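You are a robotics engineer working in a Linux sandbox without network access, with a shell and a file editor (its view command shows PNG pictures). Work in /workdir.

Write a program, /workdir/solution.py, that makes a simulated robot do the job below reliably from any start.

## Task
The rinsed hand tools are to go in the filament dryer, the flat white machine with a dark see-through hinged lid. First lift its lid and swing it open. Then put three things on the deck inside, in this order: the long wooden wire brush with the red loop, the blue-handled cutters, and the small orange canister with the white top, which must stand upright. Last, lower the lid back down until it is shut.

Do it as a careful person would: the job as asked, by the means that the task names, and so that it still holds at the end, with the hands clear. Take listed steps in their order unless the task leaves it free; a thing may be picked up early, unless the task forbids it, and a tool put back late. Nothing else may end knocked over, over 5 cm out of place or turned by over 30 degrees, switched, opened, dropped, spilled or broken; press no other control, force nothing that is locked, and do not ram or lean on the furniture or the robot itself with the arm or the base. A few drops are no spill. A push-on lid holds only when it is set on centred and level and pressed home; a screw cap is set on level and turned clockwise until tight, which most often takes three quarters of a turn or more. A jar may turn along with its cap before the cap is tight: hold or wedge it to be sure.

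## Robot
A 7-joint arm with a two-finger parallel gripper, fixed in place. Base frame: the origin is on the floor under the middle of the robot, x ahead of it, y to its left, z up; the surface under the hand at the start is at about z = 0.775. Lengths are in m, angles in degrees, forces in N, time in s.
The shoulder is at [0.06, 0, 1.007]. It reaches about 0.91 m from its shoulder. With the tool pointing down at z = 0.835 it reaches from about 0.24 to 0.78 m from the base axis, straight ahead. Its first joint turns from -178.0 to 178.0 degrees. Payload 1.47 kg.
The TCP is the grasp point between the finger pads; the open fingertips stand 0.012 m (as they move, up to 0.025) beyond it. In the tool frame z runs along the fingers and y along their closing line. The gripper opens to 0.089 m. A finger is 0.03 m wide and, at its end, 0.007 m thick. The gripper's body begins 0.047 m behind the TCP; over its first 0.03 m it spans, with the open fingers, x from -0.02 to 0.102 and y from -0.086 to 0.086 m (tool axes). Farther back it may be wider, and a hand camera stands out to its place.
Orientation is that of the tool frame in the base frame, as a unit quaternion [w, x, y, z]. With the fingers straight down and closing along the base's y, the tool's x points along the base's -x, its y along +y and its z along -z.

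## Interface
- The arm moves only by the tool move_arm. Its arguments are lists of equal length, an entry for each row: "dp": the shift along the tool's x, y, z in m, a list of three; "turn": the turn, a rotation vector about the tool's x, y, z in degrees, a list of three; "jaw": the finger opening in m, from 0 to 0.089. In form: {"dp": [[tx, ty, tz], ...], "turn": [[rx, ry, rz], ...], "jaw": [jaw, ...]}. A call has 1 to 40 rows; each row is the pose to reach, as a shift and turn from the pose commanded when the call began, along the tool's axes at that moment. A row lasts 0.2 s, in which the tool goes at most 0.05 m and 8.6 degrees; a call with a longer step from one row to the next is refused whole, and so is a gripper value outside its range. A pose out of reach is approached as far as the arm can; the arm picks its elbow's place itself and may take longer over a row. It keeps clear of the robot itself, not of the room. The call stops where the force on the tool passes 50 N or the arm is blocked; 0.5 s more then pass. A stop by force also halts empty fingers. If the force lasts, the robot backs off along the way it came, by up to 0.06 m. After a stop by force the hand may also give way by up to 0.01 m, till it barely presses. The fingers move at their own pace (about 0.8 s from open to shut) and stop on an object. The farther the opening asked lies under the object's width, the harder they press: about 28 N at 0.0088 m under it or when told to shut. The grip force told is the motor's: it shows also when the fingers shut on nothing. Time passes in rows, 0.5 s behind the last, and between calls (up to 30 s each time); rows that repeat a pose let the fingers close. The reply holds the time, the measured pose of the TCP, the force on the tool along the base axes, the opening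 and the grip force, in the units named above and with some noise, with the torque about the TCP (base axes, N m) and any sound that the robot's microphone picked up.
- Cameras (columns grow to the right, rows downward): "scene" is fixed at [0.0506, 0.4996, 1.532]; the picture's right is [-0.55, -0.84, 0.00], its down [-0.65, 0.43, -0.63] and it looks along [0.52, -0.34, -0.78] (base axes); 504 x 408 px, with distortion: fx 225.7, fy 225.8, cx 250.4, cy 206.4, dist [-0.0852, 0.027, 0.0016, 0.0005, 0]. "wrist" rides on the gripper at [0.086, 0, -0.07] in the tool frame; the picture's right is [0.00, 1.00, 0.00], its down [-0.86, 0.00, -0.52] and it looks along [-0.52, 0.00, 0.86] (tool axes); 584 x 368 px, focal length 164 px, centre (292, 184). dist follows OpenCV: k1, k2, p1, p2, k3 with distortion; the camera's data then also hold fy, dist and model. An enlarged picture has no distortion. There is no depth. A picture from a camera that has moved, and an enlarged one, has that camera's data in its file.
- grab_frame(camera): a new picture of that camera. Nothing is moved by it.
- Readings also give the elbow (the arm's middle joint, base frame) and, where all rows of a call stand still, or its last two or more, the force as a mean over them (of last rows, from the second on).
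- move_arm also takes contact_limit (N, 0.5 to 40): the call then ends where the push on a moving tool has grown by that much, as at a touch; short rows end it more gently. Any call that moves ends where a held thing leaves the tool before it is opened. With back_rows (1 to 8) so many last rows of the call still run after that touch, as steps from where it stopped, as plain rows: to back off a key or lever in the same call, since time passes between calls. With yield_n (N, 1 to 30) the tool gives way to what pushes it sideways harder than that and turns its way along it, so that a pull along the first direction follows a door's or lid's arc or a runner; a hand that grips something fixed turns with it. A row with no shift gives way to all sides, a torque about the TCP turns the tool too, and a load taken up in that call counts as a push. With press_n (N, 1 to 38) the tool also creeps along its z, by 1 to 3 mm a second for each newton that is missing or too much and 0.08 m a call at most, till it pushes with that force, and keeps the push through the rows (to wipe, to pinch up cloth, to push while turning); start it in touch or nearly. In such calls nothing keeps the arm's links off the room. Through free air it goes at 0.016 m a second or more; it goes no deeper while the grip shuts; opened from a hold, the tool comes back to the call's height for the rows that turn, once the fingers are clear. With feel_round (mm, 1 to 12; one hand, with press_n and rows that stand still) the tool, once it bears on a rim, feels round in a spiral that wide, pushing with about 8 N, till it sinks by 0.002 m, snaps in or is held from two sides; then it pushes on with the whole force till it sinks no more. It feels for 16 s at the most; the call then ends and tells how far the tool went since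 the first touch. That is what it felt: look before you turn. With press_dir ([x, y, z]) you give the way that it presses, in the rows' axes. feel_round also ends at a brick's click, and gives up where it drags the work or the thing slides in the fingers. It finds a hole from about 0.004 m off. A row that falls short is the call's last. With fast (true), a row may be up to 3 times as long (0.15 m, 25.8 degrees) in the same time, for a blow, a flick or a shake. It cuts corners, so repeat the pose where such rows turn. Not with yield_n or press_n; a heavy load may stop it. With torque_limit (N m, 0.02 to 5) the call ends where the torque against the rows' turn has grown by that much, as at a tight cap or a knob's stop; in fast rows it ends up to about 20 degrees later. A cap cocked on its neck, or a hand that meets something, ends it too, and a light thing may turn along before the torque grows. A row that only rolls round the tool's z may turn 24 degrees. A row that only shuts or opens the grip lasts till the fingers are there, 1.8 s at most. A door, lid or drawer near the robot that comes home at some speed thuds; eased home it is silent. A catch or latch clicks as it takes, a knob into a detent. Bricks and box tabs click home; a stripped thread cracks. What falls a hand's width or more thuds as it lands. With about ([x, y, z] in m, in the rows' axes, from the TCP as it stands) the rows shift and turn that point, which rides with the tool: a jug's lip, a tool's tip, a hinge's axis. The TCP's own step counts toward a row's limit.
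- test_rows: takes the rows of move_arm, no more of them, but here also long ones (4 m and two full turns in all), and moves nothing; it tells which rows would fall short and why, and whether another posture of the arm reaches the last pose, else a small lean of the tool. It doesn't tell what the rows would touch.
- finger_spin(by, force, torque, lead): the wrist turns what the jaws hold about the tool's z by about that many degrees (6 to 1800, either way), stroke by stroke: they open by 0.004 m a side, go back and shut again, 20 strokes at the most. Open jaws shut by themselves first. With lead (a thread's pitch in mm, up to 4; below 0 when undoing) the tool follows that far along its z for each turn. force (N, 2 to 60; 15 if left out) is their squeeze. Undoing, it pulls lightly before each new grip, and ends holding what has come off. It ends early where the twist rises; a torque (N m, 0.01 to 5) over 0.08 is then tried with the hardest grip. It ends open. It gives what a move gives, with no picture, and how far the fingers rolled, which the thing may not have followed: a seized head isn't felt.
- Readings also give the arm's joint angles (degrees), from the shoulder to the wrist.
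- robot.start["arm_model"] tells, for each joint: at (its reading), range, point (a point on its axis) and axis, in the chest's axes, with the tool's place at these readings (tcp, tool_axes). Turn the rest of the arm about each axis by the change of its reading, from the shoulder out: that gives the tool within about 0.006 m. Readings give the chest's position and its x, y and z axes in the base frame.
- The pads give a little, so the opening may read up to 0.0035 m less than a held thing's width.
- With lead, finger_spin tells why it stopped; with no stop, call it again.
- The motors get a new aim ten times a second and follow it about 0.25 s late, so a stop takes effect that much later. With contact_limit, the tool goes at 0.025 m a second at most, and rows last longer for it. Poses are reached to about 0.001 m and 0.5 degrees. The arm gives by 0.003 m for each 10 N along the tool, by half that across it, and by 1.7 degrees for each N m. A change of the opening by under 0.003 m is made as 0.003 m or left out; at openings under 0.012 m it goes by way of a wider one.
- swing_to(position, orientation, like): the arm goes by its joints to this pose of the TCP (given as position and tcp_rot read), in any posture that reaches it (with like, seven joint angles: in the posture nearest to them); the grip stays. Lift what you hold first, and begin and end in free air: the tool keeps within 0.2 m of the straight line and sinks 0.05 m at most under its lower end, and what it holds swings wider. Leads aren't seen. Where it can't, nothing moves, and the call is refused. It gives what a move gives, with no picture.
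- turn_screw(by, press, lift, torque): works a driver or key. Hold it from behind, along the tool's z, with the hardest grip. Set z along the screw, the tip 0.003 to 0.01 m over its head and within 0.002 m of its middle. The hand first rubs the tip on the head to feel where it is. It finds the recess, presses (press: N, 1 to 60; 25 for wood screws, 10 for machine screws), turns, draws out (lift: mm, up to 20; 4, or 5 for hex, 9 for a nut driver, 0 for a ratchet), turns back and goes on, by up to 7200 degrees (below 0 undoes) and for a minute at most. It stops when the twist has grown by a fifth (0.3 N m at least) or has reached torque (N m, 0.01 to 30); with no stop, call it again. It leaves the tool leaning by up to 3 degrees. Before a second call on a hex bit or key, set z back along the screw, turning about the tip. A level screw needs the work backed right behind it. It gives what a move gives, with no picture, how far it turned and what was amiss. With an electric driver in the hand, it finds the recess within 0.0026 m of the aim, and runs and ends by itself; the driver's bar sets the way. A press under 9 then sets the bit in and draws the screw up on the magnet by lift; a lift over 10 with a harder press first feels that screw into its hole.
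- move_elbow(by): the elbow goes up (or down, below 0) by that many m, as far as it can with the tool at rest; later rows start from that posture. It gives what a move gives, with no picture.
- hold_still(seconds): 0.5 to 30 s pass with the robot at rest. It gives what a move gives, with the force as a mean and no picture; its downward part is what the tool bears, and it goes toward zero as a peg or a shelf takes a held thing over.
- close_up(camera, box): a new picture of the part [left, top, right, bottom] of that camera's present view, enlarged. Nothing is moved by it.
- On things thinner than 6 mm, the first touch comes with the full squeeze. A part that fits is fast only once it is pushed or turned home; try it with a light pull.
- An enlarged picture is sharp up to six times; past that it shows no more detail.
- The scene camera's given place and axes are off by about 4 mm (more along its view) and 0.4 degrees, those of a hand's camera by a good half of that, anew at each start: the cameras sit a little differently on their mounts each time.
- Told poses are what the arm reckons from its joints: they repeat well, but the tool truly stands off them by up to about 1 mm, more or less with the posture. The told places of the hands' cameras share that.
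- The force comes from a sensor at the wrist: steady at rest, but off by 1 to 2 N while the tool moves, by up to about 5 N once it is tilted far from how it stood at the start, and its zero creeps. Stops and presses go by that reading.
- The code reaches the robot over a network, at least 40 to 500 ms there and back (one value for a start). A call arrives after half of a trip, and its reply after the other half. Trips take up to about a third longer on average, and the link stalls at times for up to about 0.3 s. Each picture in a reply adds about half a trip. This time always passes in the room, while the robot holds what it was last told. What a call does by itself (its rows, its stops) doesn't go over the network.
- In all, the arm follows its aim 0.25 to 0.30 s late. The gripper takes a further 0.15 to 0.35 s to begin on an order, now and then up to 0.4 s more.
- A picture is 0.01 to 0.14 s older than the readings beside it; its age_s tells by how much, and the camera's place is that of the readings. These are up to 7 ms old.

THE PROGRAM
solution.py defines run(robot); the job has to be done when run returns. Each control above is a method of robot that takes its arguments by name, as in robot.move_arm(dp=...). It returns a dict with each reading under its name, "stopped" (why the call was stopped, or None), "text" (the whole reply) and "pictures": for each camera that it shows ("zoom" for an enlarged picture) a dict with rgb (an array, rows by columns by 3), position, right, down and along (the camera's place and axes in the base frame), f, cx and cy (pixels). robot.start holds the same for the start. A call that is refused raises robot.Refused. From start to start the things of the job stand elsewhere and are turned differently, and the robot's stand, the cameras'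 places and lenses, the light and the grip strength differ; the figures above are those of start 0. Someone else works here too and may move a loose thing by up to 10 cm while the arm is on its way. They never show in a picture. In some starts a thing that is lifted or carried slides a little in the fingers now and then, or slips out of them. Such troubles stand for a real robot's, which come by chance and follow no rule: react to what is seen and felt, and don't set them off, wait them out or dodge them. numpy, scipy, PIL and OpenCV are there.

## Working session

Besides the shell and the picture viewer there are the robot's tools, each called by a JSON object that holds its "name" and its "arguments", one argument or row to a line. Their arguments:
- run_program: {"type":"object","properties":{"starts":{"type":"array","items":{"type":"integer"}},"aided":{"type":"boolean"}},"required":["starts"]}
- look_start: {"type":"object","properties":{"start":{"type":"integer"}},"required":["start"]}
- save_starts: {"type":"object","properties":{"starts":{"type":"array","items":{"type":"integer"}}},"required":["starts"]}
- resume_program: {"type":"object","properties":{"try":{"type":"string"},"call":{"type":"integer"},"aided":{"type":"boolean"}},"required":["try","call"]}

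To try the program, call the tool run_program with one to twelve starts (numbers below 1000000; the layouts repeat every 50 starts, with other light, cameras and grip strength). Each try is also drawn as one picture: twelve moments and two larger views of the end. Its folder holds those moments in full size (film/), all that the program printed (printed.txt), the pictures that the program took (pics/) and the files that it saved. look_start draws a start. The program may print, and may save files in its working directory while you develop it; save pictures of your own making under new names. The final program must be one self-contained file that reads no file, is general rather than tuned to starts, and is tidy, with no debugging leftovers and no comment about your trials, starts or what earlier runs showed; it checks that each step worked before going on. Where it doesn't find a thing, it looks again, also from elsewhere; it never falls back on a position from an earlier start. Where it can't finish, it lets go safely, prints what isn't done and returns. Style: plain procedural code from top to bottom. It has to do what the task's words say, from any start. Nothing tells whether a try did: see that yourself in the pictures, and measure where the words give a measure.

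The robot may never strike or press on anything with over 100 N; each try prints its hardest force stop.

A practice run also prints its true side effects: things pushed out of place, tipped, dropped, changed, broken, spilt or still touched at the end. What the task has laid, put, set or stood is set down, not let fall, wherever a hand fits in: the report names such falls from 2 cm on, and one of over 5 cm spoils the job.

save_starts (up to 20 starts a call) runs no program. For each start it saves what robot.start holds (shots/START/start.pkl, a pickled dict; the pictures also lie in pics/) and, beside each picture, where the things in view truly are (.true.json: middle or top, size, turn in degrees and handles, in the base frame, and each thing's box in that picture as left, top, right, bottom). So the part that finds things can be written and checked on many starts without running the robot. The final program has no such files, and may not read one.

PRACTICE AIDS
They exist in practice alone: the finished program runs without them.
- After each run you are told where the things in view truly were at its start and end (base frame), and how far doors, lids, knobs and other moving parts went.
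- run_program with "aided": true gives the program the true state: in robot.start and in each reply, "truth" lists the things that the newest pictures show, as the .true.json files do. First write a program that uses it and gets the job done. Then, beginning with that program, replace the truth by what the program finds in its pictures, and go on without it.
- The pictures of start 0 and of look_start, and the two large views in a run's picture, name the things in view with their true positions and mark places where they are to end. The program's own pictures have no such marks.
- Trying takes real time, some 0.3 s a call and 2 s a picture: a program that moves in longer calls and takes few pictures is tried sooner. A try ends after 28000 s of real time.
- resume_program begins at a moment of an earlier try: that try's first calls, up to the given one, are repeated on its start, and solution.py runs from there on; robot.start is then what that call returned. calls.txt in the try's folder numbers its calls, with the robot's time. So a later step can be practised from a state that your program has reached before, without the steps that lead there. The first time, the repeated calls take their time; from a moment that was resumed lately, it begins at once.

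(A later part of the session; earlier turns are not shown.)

View /workdir/v/a.png

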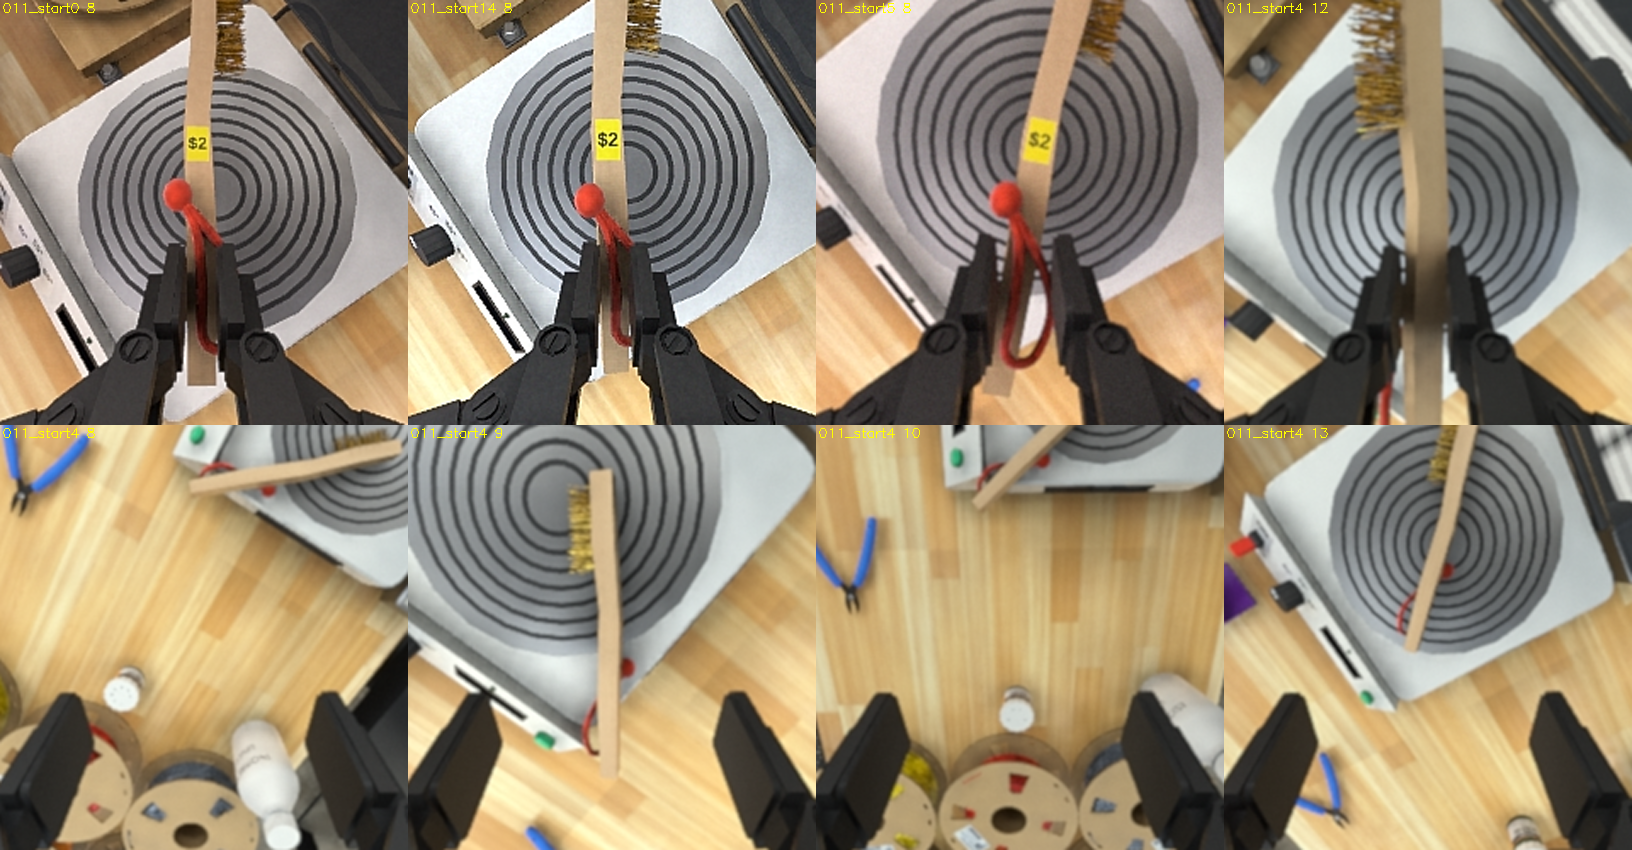

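```bash
cd /workdir && ls && wc -l src/* && cat src/head.py src/a_kin.py
```

```text
e1.py
fake.py
fk.sh
lib.py
mk_aided.sh
mk_exp.sh
mont.py
pics
runs
sh.py
shm.py
shots
solution.py
src
start0
t1.py
t2.py
t3.py
t4.py
t5.py
t6.py
t7.py
t8.py
tab.py
v
vt.py
x1.py
  148 src/a_kin.py
  263 src/b_move.py
   42 src/c_truth.py
  374 src/d_job.py
   34 src/dbg.py
   32 src/head.py
  893 total
"""Open the filament dryer, lay the brush, the cutters and the canister on its deck, shut it.

Lengths are in m and angles in degrees. A pose is a point p and a matrix R whose columns are axes.
"""
from itertools import product
from types import SimpleNamespace

import cv2
import numpy as np
from scipy.spatial.transform import Rotation

X, Y, UP = np.eye(3)
BENCH = 0.775                       # height of the bench top
JAW_OPEN = 0.089
STRETCHED = 27.0                    # elbow angle at which the arm is as good as straight
SWIVELS = (-80, -60, -40, -20, 0, 25)   # third-joint angles that are tried for each pose
CAMERA = np.array([0.086, 0, -0.07])    # wrist camera in the tool frame
POLE = (-0.1, 0.165)                # the scene camera's pole on the robot's stand

# The dryer's own frame lies on the hinge: x towards the handle, y along the hinge, z up.
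HINGE_HEIGHT = 0.052
HANDLE = np.array([0.285, 0, 0.06])
DECK = np.array([0.131, 0, 0.003])  # middle of the deck's top
INSIDE = 0.117                      # half the room inside the lid's walls
LID_OPEN = 88.0
LID_SUNK = 76.0                     # as far as the open lid sinks back when the deck is loaded


class Unfinished(Exception):
    """A step that could not be done."""


# ---------------------------------------------------------------- geometry

def turn(axis, degrees):
    """Rotation matrix about an axis; an array of angles gives a stack of matrices."""
    return Rotation.from_rotvec(np.multiply.outer(np.radians(degrees), axis)).as_matrix()


def heading(yaw):
    return np.array([np.cos(np.radians(yaw)), np.sin(np.radians(yaw)), 0.0])


def wrap(degrees):
    return (degrees + 180) % 360 - 180


def rotation_vector(R):
    return Rotation.from_matrix(R).as_rotvec()


def hand_axes(yaw, lean=0.0, roll=0.0):
    """Tool axes: pointing down with the camera towards yaw, then tipped towards the camera's
    side by lean (about the closing line), then rolled about the level line of yaw."""
    return turn(UP, yaw) @ turn(X, roll) @ turn(Y, -lean) @ np.diag([1.0, -1.0, -1.0])


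# ---------------------------------------------------------------- arm model

def load_arm(start):
    model, chest = start["arm_model"], np.array(start["chest position"])
    axes = np.array(model["axis"])
    axes /= np.linalg.norm(axes, axis=1, keepdims=True)
    cross = np.cross(np.eye(3), axes[:, None])
    low, high = np.array(model["range"]).T
    return SimpleNamespace(at=np.array(model["at"]), low=low, high=high, axes=axes, cross=cross,
                           points=np.array(model["point"]) + chest, tcp=np.array(model["tcp"]) + chest,
                           tool=Rotation.from_matrix(np.array(model["tool_axes"]).T).as_matrix())


def forward(arm, q):
    """TCP, tool axes, joint points and joint axes for each row of joint angles."""
    angle = np.radians(np.atleast_2d(q) - arm.at)[:, :, None, None]
    turns = np.eye(3) + np.sin(angle) * arm.cross + (1 - np.cos(angle)) * (arm.cross @ arm.cross)
    R, shift = np.tile(np.eye(3), (len(angle), 1, 1)), np.zeros((len(angle), 3))
    points, axes = [], []
    for j in range(7):
        points.append(R @ arm.points[j] + shift)
        axes.append(R @ arm.axes[j])
        R = R @ turns[:, j]
        shift = points[-1] - R @ arm.points[j]
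    return R @ arm.tcp + shift, R @ arm.tool, np.stack(points, 1), np.stack(axes, 1)


def inverse(arm, p, R, q, rounds, keep_swivel=False):
    """Joint angles for the poses by least joint motion from q (as the robot follows rows), and
    which of them are reached. With keep_swivel the third joint, which swings the elbow, stays."""
    q = np.array(q, float)
    for _ in range(rounds):
        tcp, tool, points, axes = forward(arm, q)
        error = np.hstack([p - tcp, 0.3 * rotation_vector(R @ tool.transpose(0, 2, 1))])
        J = np.concatenate([np.cross(axes, tcp[:, None] - points), 0.3 * axes], 2)
        if keep_swivel:
            J[:, 2] = 0
        step = (J @ np.linalg.solve(J.transpose(0, 2, 1) @ J + 5e-5 * np.eye(6), error[..., None]))[..., 0]
        q += np.degrees(step * np.minimum(1, 0.4 / (np.abs(step).max(1, keepdims=True) + 1e-9)))
        q[:, 3] = np.maximum(q[:, 3], STRETCHED)
    return q, np.linalg.norm(error, axis=1) < 5e-4


def postures(arm, p, R, swivel):
    """Joint angles for the poses with the third joint at swivel, and which of them are reached."""
    offset = p - arm.points[0]
    bearing = np.degrees(np.arctan2(offset[:, 1], offset[:, 0]))
    hand_yaw = np.degrees(np.arctan2(R[:, 0, 1], -R[:, 1, 1]))
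    q = np.zeros((len(p), 7))
    q[:] = 0, 35, 0, 80, 0, 70, 0
    q[:, 0], q[:, 2], q[:, 4], q[:, 6] = bearing - 0.7 * swivel, swivel, -0.5 * swivel, bearing - hand_yaw
    q, reached = inverse(arm, p, R, q, 14, keep_swivel=True)
    q[:, 6] = wrap(q[:, 6])
    return q, reached


def joint_room(arm, q):
    """Degrees left to the nearest joint stop or to the stretched elbow."""
    return np.minimum(np.minimum(q - arm.low, arm.high - q).min(1), 1.3 * (q[:, 3] - STRETCHED))


def arm_balls(arm, q):
    """Centres and radii of balls that cover the links, for each row of joint angles."""
    _, _, points, axes = forward(arm, q)
    shoulder, elbow, wrist = points[:, 1], points[:, 3], points[:, 4]
    forearm = wrist - 0.255 * axes[:, 4]
    balls = [(shoulder + a * axes[:, 2] + b * axes[:, 1], 0.056)
             for a, b in ((0, 0.08), (0.07, 0.07), (0.13, 0.03), (0.18, 0), (0.225, 0))]
    balls += [(elbow + b * axes[:, 3], 0.048) for b in (-0.09, -0.055, -0.015, 0.025)]
    balls += [(forearm + b * axes[:, 3], 0.048) for b in (-0.085, -0.045, 0)]
    balls += [((elbow + forearm) / 2 - 0.095 * axes[:, 3], 0.045)]
    balls += [(wrist - a * axes[:, 4] + b * axes[:, 5], 0.047)
              for a, b in ((0.2, 0), (0.15, 0), (0.1, -0.02), (0.05, -0.04), (0, -0.045), (0, 0), (0, 0.03))]
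    return np.stack([b[0] for b in balls], 1), np.array([b[1] for b in balls])


def hand_balls(jaw):
    """Balls (x, y, z, radius in the tool frame) that cover the hand down to the finger roots."""
    balls = [(0, 0, -0.25, 0.045), (0, 0, -0.21, 0.045), (0, 0, -0.17, 0.045),
             (0.09, 0, -0.078, 0.024), (0.06, 0, -0.115, 0.016), (-0.042, 0, -0.105, 0.024)]
    for side in (-1, 1):
        balls += [(0, side * 0.014, -0.13, 0.038), (0, side * 0.026, -0.1, 0.03), (0, side * 0.028, -0.072, 0.026),
                  (0, side * (0.028 + jaw / 2), -0.056, 0.016), (0, side * (0.009 + jaw / 2), -0.032, 0.012)]
    return np.array(balls)


def finger_tip(jaw):
    """How far the fingertips stand beyond the TCP at an opening."""
    return 0.0255 - 2.7 * (jaw - 0.019) ** 2


def finger_balls(jaw):
    return np.array([(x, side * (jaw / 2 + 0.004), finger_tip(jaw) - back, 0.005)
                     for side in (-1, 1) for x in (-0.011, 0, 0.011) for back in (0.005, 0.02)])


def distance(solid, points):
    """Signed distance of points from a box, or from an upright cylinder (two half sizes)."""
    local = (points - solid.centre) @ solid.axes
    if len(solid.half) == 2:
        local = np.stack([np.hypot(local[..., 0], local[..., 1]), local[..., 2]], -1)
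    outside = np.abs(local) - solid.half
    return np.linalg.norm(np.maximum(outside, 0), axis=-1) + np.minimum(outside.max(-1), 0)


def box(centre, axes, half):
    return SimpleNamespace(centre=np.array(centre), axes=axes, half=np.array(half))


def cylinder(x, y, bottom, radius, height):
    return box([x, y, bottom + height / 2], np.eye(3), [radius, height / 2])


def gap(solids, centres, radii):
    """Least gap between the solids and each row of balls."""
    least = np.full(len(centres), 1.0)
    for solid in solids:
        least = np.minimum(least, (distance(solid, centres) - radii).min(1))
    return least


def tool_gap(solids, p, R, balls):
    return gap(solids, p[:, None] + balls[:, :3] @ R.transpose(0, 2, 1), balls[:, 3])
```

```bash
cd /workdir && cat src/b_move.py
```

```text
# ---------------------------------------------------------------- the things and the room

def chain(points, radius, spacing):
    """Balls along a polyline."""
    points = np.array(points, float)
    along = np.r_[0, np.cumsum(np.linalg.norm(np.diff(points, axis=0), axis=1))]
    steps = np.linspace(0, along[-1], int(along[-1] / spacing) + 2)
    return np.column_stack([np.interp(steps, along, points[:, k]) for k in range(3)] + [0 * steps + radius])


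def cutters_handle(side):
    return [(x, side * y, 0) for x, y in ((0.021, 0.012), (0, 0.024), (-0.02, 0.034), (-0.04, 0.041), (-0.055, 0.046))]


def resting(axes, height, *grips, is_round=False):
    """A way to lie: the thing's axes at yaw 0, its origin's height, and its grips. A grip is a point
    (x, y, z), the direction of the part there, how far the pads turn the thing, and a cost."""
    return SimpleNamespace(axes=axes, height=height, grips=np.array(grips, float), is_round=is_round)


def shapes():
    """The three things, each in its own frame, with the balls that cover it and its ways to lie."""
    brush = SimpleNamespace(
        name="brush", jaw=0.046, widths=(0.008, 0.034), rolls=(-15, -10, -5, 0, 5, 10, 15), lean_cost=0.0002,
        balls=np.vstack([chain([(-0.097, 0, 0), (0.099, 0, 0)], 0.008, 0.014),
                         chain([(0.05, -0.017, 0), (0.095, -0.017, 0)], 0.008, 0.014),
                         chain([(-0.075, -0.011, 0.003), (-0.055, -0.009, 0.003)], 0.007, 0.03)]),
        rests=[resting(np.eye(3), 0.008, (0.012, 0, 0, 0, 0, 0), (-0.05, -0.002, 0, 0, -12, 0.5))])
    cutters = SimpleNamespace(
        name="cutters", jaw=0.038, widths=(0.005, 0.02), rolls=(-5, 0, 5), lean_cost=0.0006,
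        balls=np.vstack([chain(cutters_handle(1), 0.005, 0.01), chain(cutters_handle(-1), 0.005, 0.01),
                         chain([(0.03, 0, 0), (0.055, 0, 0)], 0.007, 0.01)]),
        rests=[resting(np.eye(3), 0.005, *[(-0.012, side * 0.03, 0, skew - side * 25.5, skew, abs(skew) / 15)
                                           for side in (1, -1) for skew in (0, -24, 24)])])
    canister = SimpleNamespace(
        name="canister", jaw=0.08, widths=(0.036, 0.05), rolls=(0,), lean_cost=0.0003,
        balls=np.array([(0.012 * np.cos(a), 0.012 * np.sin(a), z, 0.012) for a in np.arange(6) * np.pi / 3
                        for z in (-0.014, 0.014)]),
        rests=[resting(np.eye(3), 0.026, *[(0, 0, 0.003, yaw, 0, 0) for yaw in range(0, 180, 20)], is_round=True),
               resting(turn(Y, 90), 0.0225, (0, 0, 0, 0, 0, 0))])
    return brush, cutters, canister


def lying(shape, rest, x, y, floor, yaw):
    """A thing as it lies on a level floor."""
    return SimpleNamespace(shape=shape, rest=rest, floor=floor, yaw=yaw,
                           p=np.array([x, y, floor + rest.height]), R=turn(UP, yaw) @ rest.axes)


def placed(balls, p, R):
    return np.column_stack([p + balls[:, :3] @ R.T, balls[:, 3]])


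def ball_solids(balls):
    return [cylinder(x, y, z - r, r, 2 * r) for x, y, z, r in balls]


def lid_axes(dryer, angle):
    return dryer.R @ turn(Y, -np.asarray(angle, float))


def dryer_solids(dryer):
    return [box(dryer.p + dryer.R @ (0.13, 0, -0.027), dryer.R, (0.128, 0.125, 0.025)),
            box(dryer.p + dryer.R @ (0.286, 0, -0.02), dryer.R, (0.024, 0.125, 0.032))]


def lid_solids(dryer, angle):
    lid = lid_axes(dryer, angle)
    return [box(dryer.p + lid @ (0.13, 0, 0.04), lid, (0.125, 0.124, 0.041)),
            box(dryer.p + lid @ (0.272, 0, 0.06), lid, (0.019, 0.049, 0.006))]


def thing_solids(job, but=None):
    return [solid for thing in job.seen.values() if thing.shape is not but
            for solid in ball_solids(placed(thing.shape.balls, thing.p, thing.R))]


def room(job, lid=None):
    """Everything to keep off, apart from the bench top and the three things. With lid, the lid
    stands at that angle and its handle is left out. The open lid may have sunk back a little."""
    solids = job.stand + job.spools + job.bottles
    if job.dryer is None:
        return solids
    solids = solids + dryer_solids(job.dryer)
    if lid is not None:
        return solids + lid_solids(job.dryer, lid)[:1]
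    angles = {job.lid, min(job.lid, max(LID_SUNK, job.lid - job.sunk))}
    return solids + [solid for angle in angles for solid in lid_solids(job.dryer, angle)]


# ---------------------------------------------------------------- moving

def measured(job):
    w, x, y, z = job.reply["tcp_rot"]
    return np.array(job.reply["position"]), Rotation.from_quat([x, y, z, w]).as_matrix()


def note(job, reply, aim=None):
    """Take in a reply and keep track of the commanded pose. Tells whether the move ran to its end."""
    job.reply, job.q = reply, np.array(reply["joint angles"])
    whole = not reply["stopped"] and not any(key.startswith("out of reach") for key in reply)
    job.p, job.R = aim if whole and aim else measured(job)
    return whole


def glide(job, poses, step=0.03, **options):
    """Move the tool through the poses on straight lines."""
    rows, (p0, R0) = [], (job.p, job.R)
    for p, R in poses:
        twist = rotation_vector(R0.T @ R)
        count = int(max(np.linalg.norm(p - p0) / step, np.degrees(np.linalg.norm(twist)) / 6)) + 1
        rows += [(p0 + (p - p0) * t, R0 @ Rotation.from_rotvec(twist * t).as_matrix())
                 for t in np.arange(1, count + 1) / count]
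        p0, R0 = p, R
    for first in range(0, len(rows), 40):
        part = rows[first:first + 40]
        reply = job.robot.move_arm(dp=[(job.R.T @ (p - job.p)).tolist() for p, _ in part],
                                   turn=[np.degrees(rotation_vector(job.R.T @ R)).tolist() for _, R in part],
                                   jaw=[job.jaw] * len(part), **options)
        if not note(job, reply, part[-1]):
            return False
    return True


def set_jaw(job, opening):
    """Open or shut the fingers and give the width at which they stand."""
    job.jaw = float(opening)
    glide(job, [(job.p, job.R)])
    return job.reply["gripper_width"]


def bench_solid():
    return box((0, 0, BENCH - 1), np.eye(3), (5, 5, 1))


def route_gaps(job, q, solids):
    """Gaps of the links and of the hand with its load, for each row of joint angles."""
    p, R, _, _ = forward(job.arm, q)
    balls = np.vstack([hand_balls(job.jaw), finger_balls(job.jaw)[::2], job.load])
    return np.column_stack([gap(solids, *arm_balls(job.arm, q)), tool_gap(solids, p, R, balls)])


def route(job, goal):
    """Joint waypoints to the goal posture that keep the arm, the hand and its load clear."""
    solids = room(job) + thing_boxes(job) + [bench_solid()]
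    ends = np.array([job.q, goal])
    wanted = np.minimum((0.035, 0.025), route_gaps(job, ends, solids).min(0) - 0.002)
    t = np.linspace(0, 1, 9)[1:, None]
    middle = np.array([job.q + (goal - job.q) / 3, goal - (goal - job.q) / 3])
    spread, random = np.full((2, 7), 14.0), np.random.default_rng(0)
    best, tries = None, middle[None]
    for generation in range(9):
        corners = np.concatenate([np.tile(ends[0], (len(tries), 1, 1)), tries, np.tile(ends[1], (len(tries), 1, 1))], 1)
        q = corners[:, :-1, None] + np.diff(corners, axis=1)[:, :, None] * t
        lack = np.maximum(wanted - route_gaps(job, q.reshape(-1, 7), solids), 0).reshape(len(tries), -1)
        length = np.linalg.norm(np.diff(corners, axis=1) * (1, 1, 0.7, 1, 0.5, 0.7, 0.2), axis=2).sum(1)
        order = np.argsort(length + 2000 * lack.sum(1) + 20000 * lack.max(1))
        best, worst_lack = tries[order[0]], lack[order[0]].max()
        if worst_lack < 0.001 and (generation == 0 or generation >= 4):
            break
        if generation:
            middle, spread = tries[order[:12]].mean(0), tries[order[:12]].std(0) + 2
        tries = np.vstack([best[None], middle + spread * random.standard_normal((120, 2, 7))])
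        tries = np.clip(tries, job.arm.low + 8, job.arm.high - 8)
        tries[..., 3] = np.maximum(tries[..., 3], STRETCHED + 6)
    if worst_lack > 0.012:
        return None
    return [goal] if generation == 0 else [*best, goal]


def thing_boxes(job, but=None):
    boxes = []
    for thing in job.seen.values():
        if thing.shape is not but:
            balls = thing.shape.balls
            low, high = (balls[:, :3] - balls[:, 3:]).min(0), (balls[:, :3] + balls[:, 3:]).max(0)
            boxes.append(box(thing.p + thing.R @ (low + high) / 2, thing.R, (high - low) / 2))
    return boxes


def travel(job, goal):
    """Swing through free air to a posture, in legs short enough to follow the checked route."""
    corners = route(job, goal)
    if corners is None:
        return False
    for corner in corners:
        start = job.q
        legs = int(np.abs(corner - start)[:6].max() / 30) + 1
        for t in np.arange(1, legs + 1) / legs:
            q = start + (corner - start) * t
            p, R, _, _ = forward(job.arm, q)
            x, y, z, w = Rotation.from_matrix(R[0]).as_quat().tolist()
            try:
                reply = job.robot.swing_to(position=p[0].tolist(), orientation=[w, x, y, z], like=q.tolist())
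            except job.robot.Refused as e:
                debug('refused', e)
                return False
            if not note(job, reply, (p[0], R[0])):
                return False
    debug_swing(job, q)
    return True


# ---------------------------------------------------------------- choosing among ways to move

def shortfall(value, least, plenty):
    """Cost that grows from 0 at plenty to 1 at least, and is endless below that."""
    return np.where(value < least, np.inf, (np.maximum(plenty - value, 0) / (plenty - least)) ** 2)


def rate(job, stages, swivel):
    """Cost of each way through the stages, and the posture in which it begins. A stage holds the
    poses of all ways, and the solids that the links and the hand must miss there."""
    cost, ways = np.full(len(swivel), np.inf), np.arange(len(swivel))
    first, reached = postures(job.arm, stages[0].p, stages[0].R, swivel)
    q, worst = first, np.zeros((len(swivel), 3))
    for stage in stages:
        p, R = stage.p[ways], stage.R[ways]
        if stage is not stages[0]:
            q, reached = inverse(job.arm, p, R, q, 6)
        solids = stage.solids + [bench_solid()]
        worst = np.maximum(worst, np.column_stack([
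            shortfall(np.where(reached, joint_room(job.arm, q), 0), 4, 25),
            2 * shortfall(gap(solids, *arm_balls(job.arm, q)), 0.012, 0.055),
            2 * shortfall(tool_gap(solids, p, R, hand_balls(stage.jaw)), 0.003, 0.025)]))
        fit = np.isfinite(worst).all(1)
        ways, q, worst = ways[fit], q[fit], worst[fit]
        if not len(ways):
            return cost, first
    cost[ways] = worst.sum(1) + 0.003 * np.abs(swivel[ways])
    return cost, first


def stage(p, R, solids, jaw=JAW_OPEN):
    return SimpleNamespace(p=p + np.zeros((len(R), 3)), R=R, solids=solids, jaw=jaw)


def grid(*choices):
    """All combinations of the choices, as one array for each."""
    return np.array(list(product(*choices)), float).T


def effort(job, q):
    return 0.001 * np.abs(q - job.q)[:, :6].sum(1) + 0.0005 * np.abs(q - job.q)[:, 6]


def travel_to_best(job, cost, first):
    """Go to where the cheapest way that has a route begins, and give that way's index."""
    for way in np.argsort(cost)[:4]:
        if np.isfinite(cost[way]) and travel(job, first[way]):
            return way
    return None


def go_and_view(job, target, distance):
    """Bring the wrist camera to look down on a point from that far, as squarely as it can."""
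    yaw, slant, dip, swivel = grid(range(0, 360, 30), (-30, -15, 0, 15), (5, 20), SWIVELS)
    R = hand_axes(yaw, dip - slant + 10)
    eye = target + distance * (turn(UP, yaw) @ turn(Y, slant) @ UP)
    cost, first = rate(job, [stage(eye - R @ CAMERA, R, room(job) + thing_boxes(job))], swivel)
    return travel_to_best(job, cost + effort(job, first) + 0.02 * np.abs(slant) + 0.01 * dip, first) is not None
```

```bash
cd /workdir && cat src/d_job.py
```

```text
# ---------------------------------------------------------------- the lid

def handle_poses(job, angle, side, lean, pitch, follow):
    """Tool poses that hold the handle bar at a lid angle. The bar rolls between the pads, so the
    tool need follow only a part of the lid's turn."""
    R = job.dryer.R @ turn(Y, -(pitch + follow * angle)) @ hand_axes(90 * side, lean)
    return job.dryer.p + lid_axes(job.dryer, angle) @ HANDLE - 0.008 * R[..., 2], R


def reach_handle(job, goal):
    """Bring the open fingers over the handle in a way that lets the lid be swung to the goal."""
    *ways, swivel = grid((-1, 1), range(-30, 31, 10), (-8, 0, 8), (0, 0.15, 0.3), SWIVELS)
    angles = np.linspace(job.lid, goal, 7)
    stages = [stage(*handle_poses(job, angle, *ways), room(job, angle), 0.03) for angle in angles]
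    above = [stage(end.p - 0.06 * end.R[..., 2], end.R, end.solids) for end in (stages[0], stages[-1])]
    cost, first = rate(job, above[:1] + stages + above[1:], swivel)
    cost += effort(job, first) + 0.015 * np.abs(ways[1]) + 0.02 * np.abs(ways[2]) + 0.5 * np.abs(ways[3] - 0.15)
    way = travel_to_best(job, cost, first)
    debug('handle way', None if way is None else (np.array(ways)[:, way], swivel[way], cost[way]))
    return None if way is None else [choice[way] for choice in ways]


def force(job):
    return np.array(job.reply["wrist_force"])


def held_angle(job, give):
    p, R = measured(job)
    x, _, z = job.dryer.R.T @ (p + 0.008 * R[:, 2] - give - job.dryer.p)
    return np.degrees(np.arctan2(z, x) - np.arctan2(HANDLE[2], HANDLE[0]))


def swing_lid(job, goal):
    """Take the handle and swing the lid towards the goal angle, till it is there or resists."""
    way = reach_handle(job, goal)
    if way is None:
        return
    look_at_handle(job)
    p, R = handle_poses(job, job.lid, *way)
    set_jaw(job, 0.028 if job.lid < 45 else 0.06)
    glide(job, [(p - 0.05 * R[:, 2], R)])
    rest, give = force(job), np.zeros(3)
    going = glide(job, [(p, R)], contact_limit=6) and 0.006 < set_jaw(job, 0) < 0.018
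    debug_state(job, 'handle gripped')
    job.sunk = 2.0
    while going and job.lid != goal:
        onward = lid_axes(job.dryer, job.lid) @ np.cross(HANDLE, Y) / np.linalg.norm(HANDLE)
        strain = force(job) - rest
        give += 0.00015 * (strain - onward * (strain @ onward))
        left = goal - job.lid
        end = goal if abs(left) <= 3 else job.lid + np.sign(left) * min(15, abs(left) - 2)
        angles = np.linspace(job.lid, end, 8)[1:]
        poses = [(p + give, R) for p, R in (handle_poses(job, angle, *way) for angle in angles)]
        whole = glide(job, poses, contact_limit=9 if left > 0 else 6)
        job.lid = end if whole else held_angle(job, give)
        going = whole and job.reply["gripper_width"] > 0.006
        debug_state(job, f'lid {job.lid:.1f} give {give}')
    set_jaw(job, 0.03)
    glide(job, [(job.p - 0.06 * job.R[:, 2], job.R)], step=0.015)
    set_jaw(job, JAW_OPEN)
    look_at_handle(job)
    debug_state(job, 'handle left')


def open_lid(job):
    for _ in range(3):
        swing_lid(job, LID_OPEN)
        if job.lid > LID_SUNK + 5:
            return
    raise Unfinished("the lid is not open")


def shut_lid(job):
    """Ease the lid home, and tell whether it is shut."""
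    swing_lid(job, -0.6)
    return job.lid < 1.0


# ---------------------------------------------------------------- room on the deck

def wall_gap(job, shape, p, R):
    """Gap between a thing and the lid's walls (their corners are rounded) once the lid is shut."""
    points = p[:, None] + shape.balls[:, :3] @ R.transpose(0, 2, 1)
    outside = np.abs((points - job.dryer.p) @ job.dryer.R - DECK)[..., :2] - (INSIDE - 0.025)
    beyond = np.linalg.norm(np.maximum(outside, 0), axis=-1) + np.minimum(outside.max(-1), 0) - 0.025
    return (-beyond - shape.balls[:, 3]).min(1)


def on_deck(thing):
    return thing.floor > BENCH + 0.03


def deck_rest(thing):
    return thing.shape.rests[0] if thing.shape.name == "canister" else thing.rest


def lies_well(job, thing):
    """Whether the thing is on the deck, the right way up and clear of where the lid comes down."""
    return (thing is not None and on_deck(thing) and thing.rest is deck_rest(thing)
            and wall_gap(job, thing.shape, thing.p[None], thing.R[None])[0] > 0.004)


def count_laid(job):
    """Keep on the tally only the things that, from the first on, still lie well."""
    while not all(lies_well(job, job.seen.get(shape.name)) for shape in job.shapes[:job.laid]):
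        job.laid -= 1


def deck_spots(job, thing):
    """Poses of the thing on the deck, with a cost for lying near the lid's walls or the others."""
    shape, rest = thing.shape, deck_rest(thing)
    offsets = np.arange(-0.07, 0.071, 0.01)
    x, y, yaw = grid(offsets, offsets, range(0, 360, 15))
    p = job.dryer.p + (DECK + np.column_stack([x, y, 0 * x + rest.height])) @ job.dryer.R.T
    R = job.dryer.R @ turn(UP, yaw) @ rest.axes
    cost = shortfall(wall_gap(job, shape, p, R), 0.012, 0.03) + 3 * np.hypot(x, y)
    near = np.isfinite(cost)
    p, R, cost, kind = p[near], R[near], cost[near], (yaw + (x > 0.005) + 2 * (y > 0.005))[near]
    cost += shortfall(tool_gap(thing_solids(job, shape), p, R, shape.balls), 0.004, 0.025)
    best = [np.argmin(np.where(kind == one, cost, np.inf)) for one in np.unique(kind[cost < cost.min() + 0.9])]
    return p[best], R[best], cost[best]


def bench_spots(job, thing):
    """Poses nearer to the robot, where a far thing can be put down to be taken with a better grip."""
    back, aside, yaw = grid((0.1, 0.15, 0.2), (-0.08, -0.04, 0, 0.04, 0.08), (-30, 0, 30))
    outward = (thing.p - job.arm.points[0]) * (1, 1, 0)
    reach = np.linalg.norm(outward)
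    p = thing.p + (np.outer(aside, np.cross(UP, outward)) - np.outer(back, outward)) / reach
    R = turn(UP, yaw) @ thing.R
    cost = 4 - 2 * back + shortfall(tool_gap(room(job) + thing_boxes(job, thing.shape), p, R, thing.shape.balls), 0.02, 0.06)
    best = [k for k in np.argsort(cost)[:6] if np.isfinite(cost[k]) and reach - back[k] > 0.55 and not on_deck(thing)]
    return p[best], R[best], cost[best]


def rate_places(job, thing, hold_p, hold_R):
    """For each hold (the tool's pose in the thing's frame) the cheapest way to set the thing on the
    deck: its cost, the posture over the spot and the tool's pose at the spot."""
    shape = thing.shape
    spot_p, spot_R, spot_cost = map(np.concatenate, zip(deck_spots(job, thing), bench_spots(job, thing)))
    if not len(spot_cost):
        raise Unfinished(f"there is no room on the deck for the {shape.name}")
    hold, spot, swivel = grid(range(len(hold_p)), range(len(spot_p)), (-40, 0, 40))
    hold, spot = hold.astype(int), spot.astype(int)
    p, R = spot_p[spot] + (spot_R[spot] @ hold_p[hold, :, None])[..., 0], spot_R[spot] @ hold_R[hold]
    solids = room(job) + thing_boxes(job, shape)
    jaw = shape.widths[1] + 0.01
    cost, first = rate(job, [stage(p + height * UP, R, solids, jaw) for height in (0.07, 0)], swivel)
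    fit = np.isfinite(cost)
    cost[fit] += shortfall(tool_gap(thing_solids(job, shape), p[fit], R[fit], finger_balls(jaw)), 0, 0.012)
    cost = (cost + spot_cost[spot]).reshape(len(hold_p), -1)
    best = cost.argmin(1) + np.arange(len(hold_p)) * cost.shape[1]
    return [SimpleNamespace(cost=cost.flat[k], q=first[k], p=p[k], R=R[k], spot=spot_p[spot[k]]) for k in best]


# ---------------------------------------------------------------- picking up and setting down

def grip_poses(thing, grip, flip, lean, roll):
    """Tool poses for grips on a thing, with the fingertips just clear of what it lies on."""
    grips = thing.rest.grips[grip.astype(int)]
    R = hand_axes(thing.yaw + grips[:, 3] + flip, lean, roll)
    tip = finger_tip(thing.shape.widths[0])
    corners = np.array([(x, y * (thing.shape.jaw / 2 + 0.005), tip) for x in (-0.0135, 0.0135) for y in (-1, 1)])
    lowest = (corners @ R.transpose(0, 2, 1))[..., 2].min(1)
    point = thing.p + grips[:, :3] @ thing.R.T
    back = np.maximum((thing.floor + 0.0003 - point[:, 2] - lowest) / -R[:, 2, 2], 0)
    return point - back[:, None] * R[..., 2], R


def hold_of(thing, grip, flip, lean, roll):
    """The tool's pose in the thing's frame once the pads have squared the thing up."""
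    grips = thing.rest.grips[grip.astype(int)]
    p, _ = grip_poses(thing, grip, flip, lean, roll)
    back = np.linalg.norm(thing.p + grips[:, :3] @ thing.R.T - p, axis=1, keepdims=True)
    R = thing.R.T @ hand_axes(thing.yaw + grips[:, 3] - grips[:, 4] + flip, lean)
    return grips[:, :3] - back * R[..., 2], R


def draw_length(job, thing):
    """How far a thing has to be drawn back along its length to come out from under the spools."""
    balls = placed(thing.shape.balls, thing.p, thing.R)
    lengths = np.arange(0, 0.2, 0.005)
    free = gap(job.spools, balls[:, :3] - lengths[:, None, None] * heading(thing.yaw), balls[:, 3])
    return 0.0 if free[0] > 0 else lengths[np.argmax(free > 0.008)]


def lift_poses(job, thing, p, R, pitch, swing):
    """Tool poses that take the thing up from its grip. From under a spool it is first drawn out
    with its far end low, tilting by pitch or turning by swing to miss what lies behind it."""
    poses, length, along = [], draw_length(job, thing), heading(thing.yaw)
    end = thing.p + along * thing.shape.balls[:, 0].max()
    for drawn, tilted in ((0.1, 0.4), (0.4, 0.7), (0.7, 0.9), (1, 1)) if length else ():
        tilt = turn(UP, swing * drawn) @ turn(np.cross(UP, along), pitch * tilted)
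        poses.append((end + (tilt @ (p - end)[..., None])[..., 0] - drawn * length * along + 0.01 * UP, tilt @ R))
    p, R = poses[-1] if poses else (p, R)
    return poses + [(p + max(0.04, BENCH + 0.085 - thing.floor) * UP, R)]


def rate_picks(job, thing, ways):
    """Cost and first posture of each way (grip, flip, lean, roll, pitch, swing, swivel) to pick the
    thing up, counting in how well it can then be set on the deck."""
    shape = thing.shape
    grip, flip, lean, roll, pitch, swing, swivel = ways
    p, R = grip_poses(thing, grip, flip, lean, roll)
    others, solids = thing_solids(job, shape), room(job) + thing_boxes(job, shape)
    lifts = lift_poses(job, thing, p, R, pitch, swing)
    stages = [stage(p + 0.075 * UP, R, solids), stage(p, R, solids, shape.jaw)]
    cost, first = rate(job, stages + [stage(*pose, solids, shape.widths[1]) for pose in lifts], swivel)
    cost += thing.rest.grips[grip.astype(int), 5] + 0.005 * pitch + 0.01 * np.abs(swing)
    cost += shape.lean_cost * lean ** 2 + 0.005 * np.maximum(-lean, 0) + 0.006 * roll ** 2
    fit = np.flatnonzero(np.isfinite(cost))
    near = others + job.spools + job.bottles + dryer_solids(job.dryer)[on_deck(thing):]
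    cost[fit] += shortfall(tool_gap(near, p[fit], R[fit], finger_balls(shape.jaw)), 0, 0.012)
    load = np.zeros(len(fit))
    for lift_p, lift_R in lifts[:-1]:
        moved = lift_R[fit] @ R[fit].transpose(0, 2, 1)
        thing_p = lift_p[fit] + (moved @ (thing.p - p[fit])[..., None])[..., 0]
        least = np.minimum(tool_gap(others, thing_p, moved @ thing.R, shape.balls),
                           tool_gap(others, lift_p[fit], lift_R[fit], finger_balls(shape.widths[1])))
        load = np.maximum(load, shortfall(least, 0.002, 0.02))
    cost[fit] += load
    fit = np.flatnonzero(np.isfinite(cost))
    if len(fit):
        matters = np.array([[not thing.rest.is_round]] * 2 + [[True]])
        kinds, kind = np.unique(ways[:3, fit] * matters, axis=1, return_inverse=True)
        places = rate_places(job, thing, *hold_of(thing, *kinds, 0 * kinds[0]))
        cost[fit] += np.array([place.cost for place in places])[kind.ravel()]
    return cost, first


def holds(job, shape):
    return shape.widths[0] < job.reply["gripper_width"] < shape.widths[1]


def same_place(thing, other):
    turned = 0 if thing.rest.is_round else abs(wrap(thing.yaw - other.yaw))
    return thing.rest is other.rest and np.linalg.norm(thing.p - other.p) < 0.015 and turned < 8


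def let_go(job):
    """Open the fingers a little, rise clear and open them wide."""
    set_jaw(job, max(job.jaw, min(JAW_OPEN, job.reply["gripper_width"] + 0.016)))
    job.load = np.zeros((0, 4))
    glide(job, [(job.p + 0.07 * UP, job.R)], step=0.015)
    set_jaw(job, JAW_OPEN)


def pick_up(job, thing):
    """Grip the thing and lift it. Gives the hold, or None when it has to be tried afresh."""
    shape = thing.shape
    exits = ((0, 12, 24), (-22, 0, 22)) if draw_length(job, thing) else ((0,), (0,))
    ways = grid(range(len(thing.rest.grips)), (0, 180), range(-30, 61, 10), shape.rolls, *exits, SWIVELS)
    cost, first = rate_picks(job, thing, ways)
    best = travel_to_best(job, cost + effort(job, first), first)
    if best is None:
        debug('no way to pick', cost.min())
        raise Unfinished('x')
        del job.seen[shape.name]
        return None
    debug('pick', shape.name, ways[:, best], first[best], cost[best])
    now, way = sight(job, shape, thing.p), ways[:, best, None]
    way[-1] = job.q[2]
    if now is None or not same_place(now, thing) or not np.isfinite(rate_picks(job, now, way)[0][0]):
        return None
    debug('   now', rate_picks(job, now, way)[0][0])
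    p, R = grip_poses(now, *way[:4])
    lifts = [(to[0], axes[0]) for to, axes in lift_poses(job, now, p, R, *way[4:6])]
    del job.seen[shape.name]
    set_jaw(job, shape.jaw)
    glide(job, [(p[0] + 0.055 * UP, R[0])])
    glide(job, [(p[0], R[0])], step=0.01, contact_limit=3)
    debug_state(job, f'down {job.p - p[0]}')
    if np.linalg.norm(job.p - p[0]) < 0.005:
        set_jaw(job, 0)
        debug_state(job, 'gripped')
        if (holds(job, shape) and glide(job, lifts[:-1], step=0.01, contact_limit=12)
                and glide(job, lifts[-1:], step=0.01) and holds(job, shape)):
            debug_state(job, 'lifted')
            hold_p, hold_R = hold_of(now, *way[:4])
            job.load = placed(shape.balls, -hold_R[0].T @ hold_p[0], hold_R[0].T)
            return SimpleNamespace(p=hold_p, R=hold_R, thing=now, q=job.q)
    debug_state(job, 'pick failed')
    put_down(job, shape, p[0][2])
    return None


def put_down(job, shape, height):
    """Lower a held thing till it bears, which should be with the TCP at that height, and let go.
    Tells whether it stayed in the hand all the way."""
    held = job.jaw == 0 and holds(job, shape)
    if held:
        glide(job, [(np.r_[job.p[:2], height - 0.015], job.R)], step=0.003, contact_limit=2.5)
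        debug_state(job, f'lowered {job.p[2] - height:.4f}')
        held = holds(job, shape)
    let_go(job)
    return held


def carry_to_deck(job, hold):
    """Bring the held thing over a free spot of the deck. Gives the place, or None."""
    for _ in range(3):
        place, = rate_places(job, hold.thing, hold.p, hold.R)
        debug('place', place.cost, place.q, job.dryer.R.T @ (place.spot - job.dryer.p) - DECK)
        if not (np.isfinite(place.cost) and travel(job, place.q) and holds(job, hold.thing.shape)):
            debug_state(job, 'not carried')
            return None
        before, laid = dict(job.seen), job.laid
        glance_at_deck(job)
        count_laid(job)
        if job.laid < laid:
            return None
        if all(same_place(job.seen[name], before[name]) for name in before):
            return place
    return None


def lay_next(job):
    """Try to bring the next thing to the deck; where that fails it is put back or was lost."""
    shape = job.shapes[job.laid]
    hold = pick_up(job, job.seen.get(shape.name) or search(job, shape))
    if hold is None:
        return
    place = carry_to_deck(job, hold)
    if place is None:
        if holds(job, shape):
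            travel(job, hold.q)
        put_down(job, shape, hold.thing.p[2])
        return
    job.laid += put_down(job, shape, place.p[2])
    job.sunk += 3
    look_at_deck(job)
    debug_placed(job, shape, place.spot)
    count_laid(job)


def load_deck(job):
    """Lay the things in their order. When one has to be laid again, the later ones follow it."""
    look_at_deck(job)
    count_laid(job)
    for _ in range(16):
        if job.laid == len(job.shapes):
            return
        lay_next(job)
    raise Unfinished(f"the {job.shapes[job.laid].name} is not on the deck")


def begin(robot):
    x, y, z = robot.start["pictures"]["scene"]["position"]
    job = SimpleNamespace(robot=robot, arm=load_arm(robot.start), jaw=JAW_OPEN, load=np.zeros((0, 4)),
                          stand=[cylinder(*POLE, 0, 0.03, 2), cylinder(x, y, z - 0.04, 0.05, 0.4)],
                          dryer=None, lid=0.0, sunk=0.0, spools=[], bottles=[], seen={}, shapes=shapes(), laid=0)
    note(job, robot.start)
    return job


def run(robot):
    job = begin(robot)
    try:
        survey(job)
        for _ in range(3):
            open_lid(job)
            load_deck(job)
            if shut_lid(job):
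                go_and_view(job, job.dryer.p + job.dryer.R @ (0.2, 0, 0.08), 0.28)
                debug_shot(job, 'end')
                print('DONE')
                return
        raise Unfinished("the lid is not shut")
    except Unfinished as reason:
        print("Not done:", reason)
    finally:
        debug_save()
```

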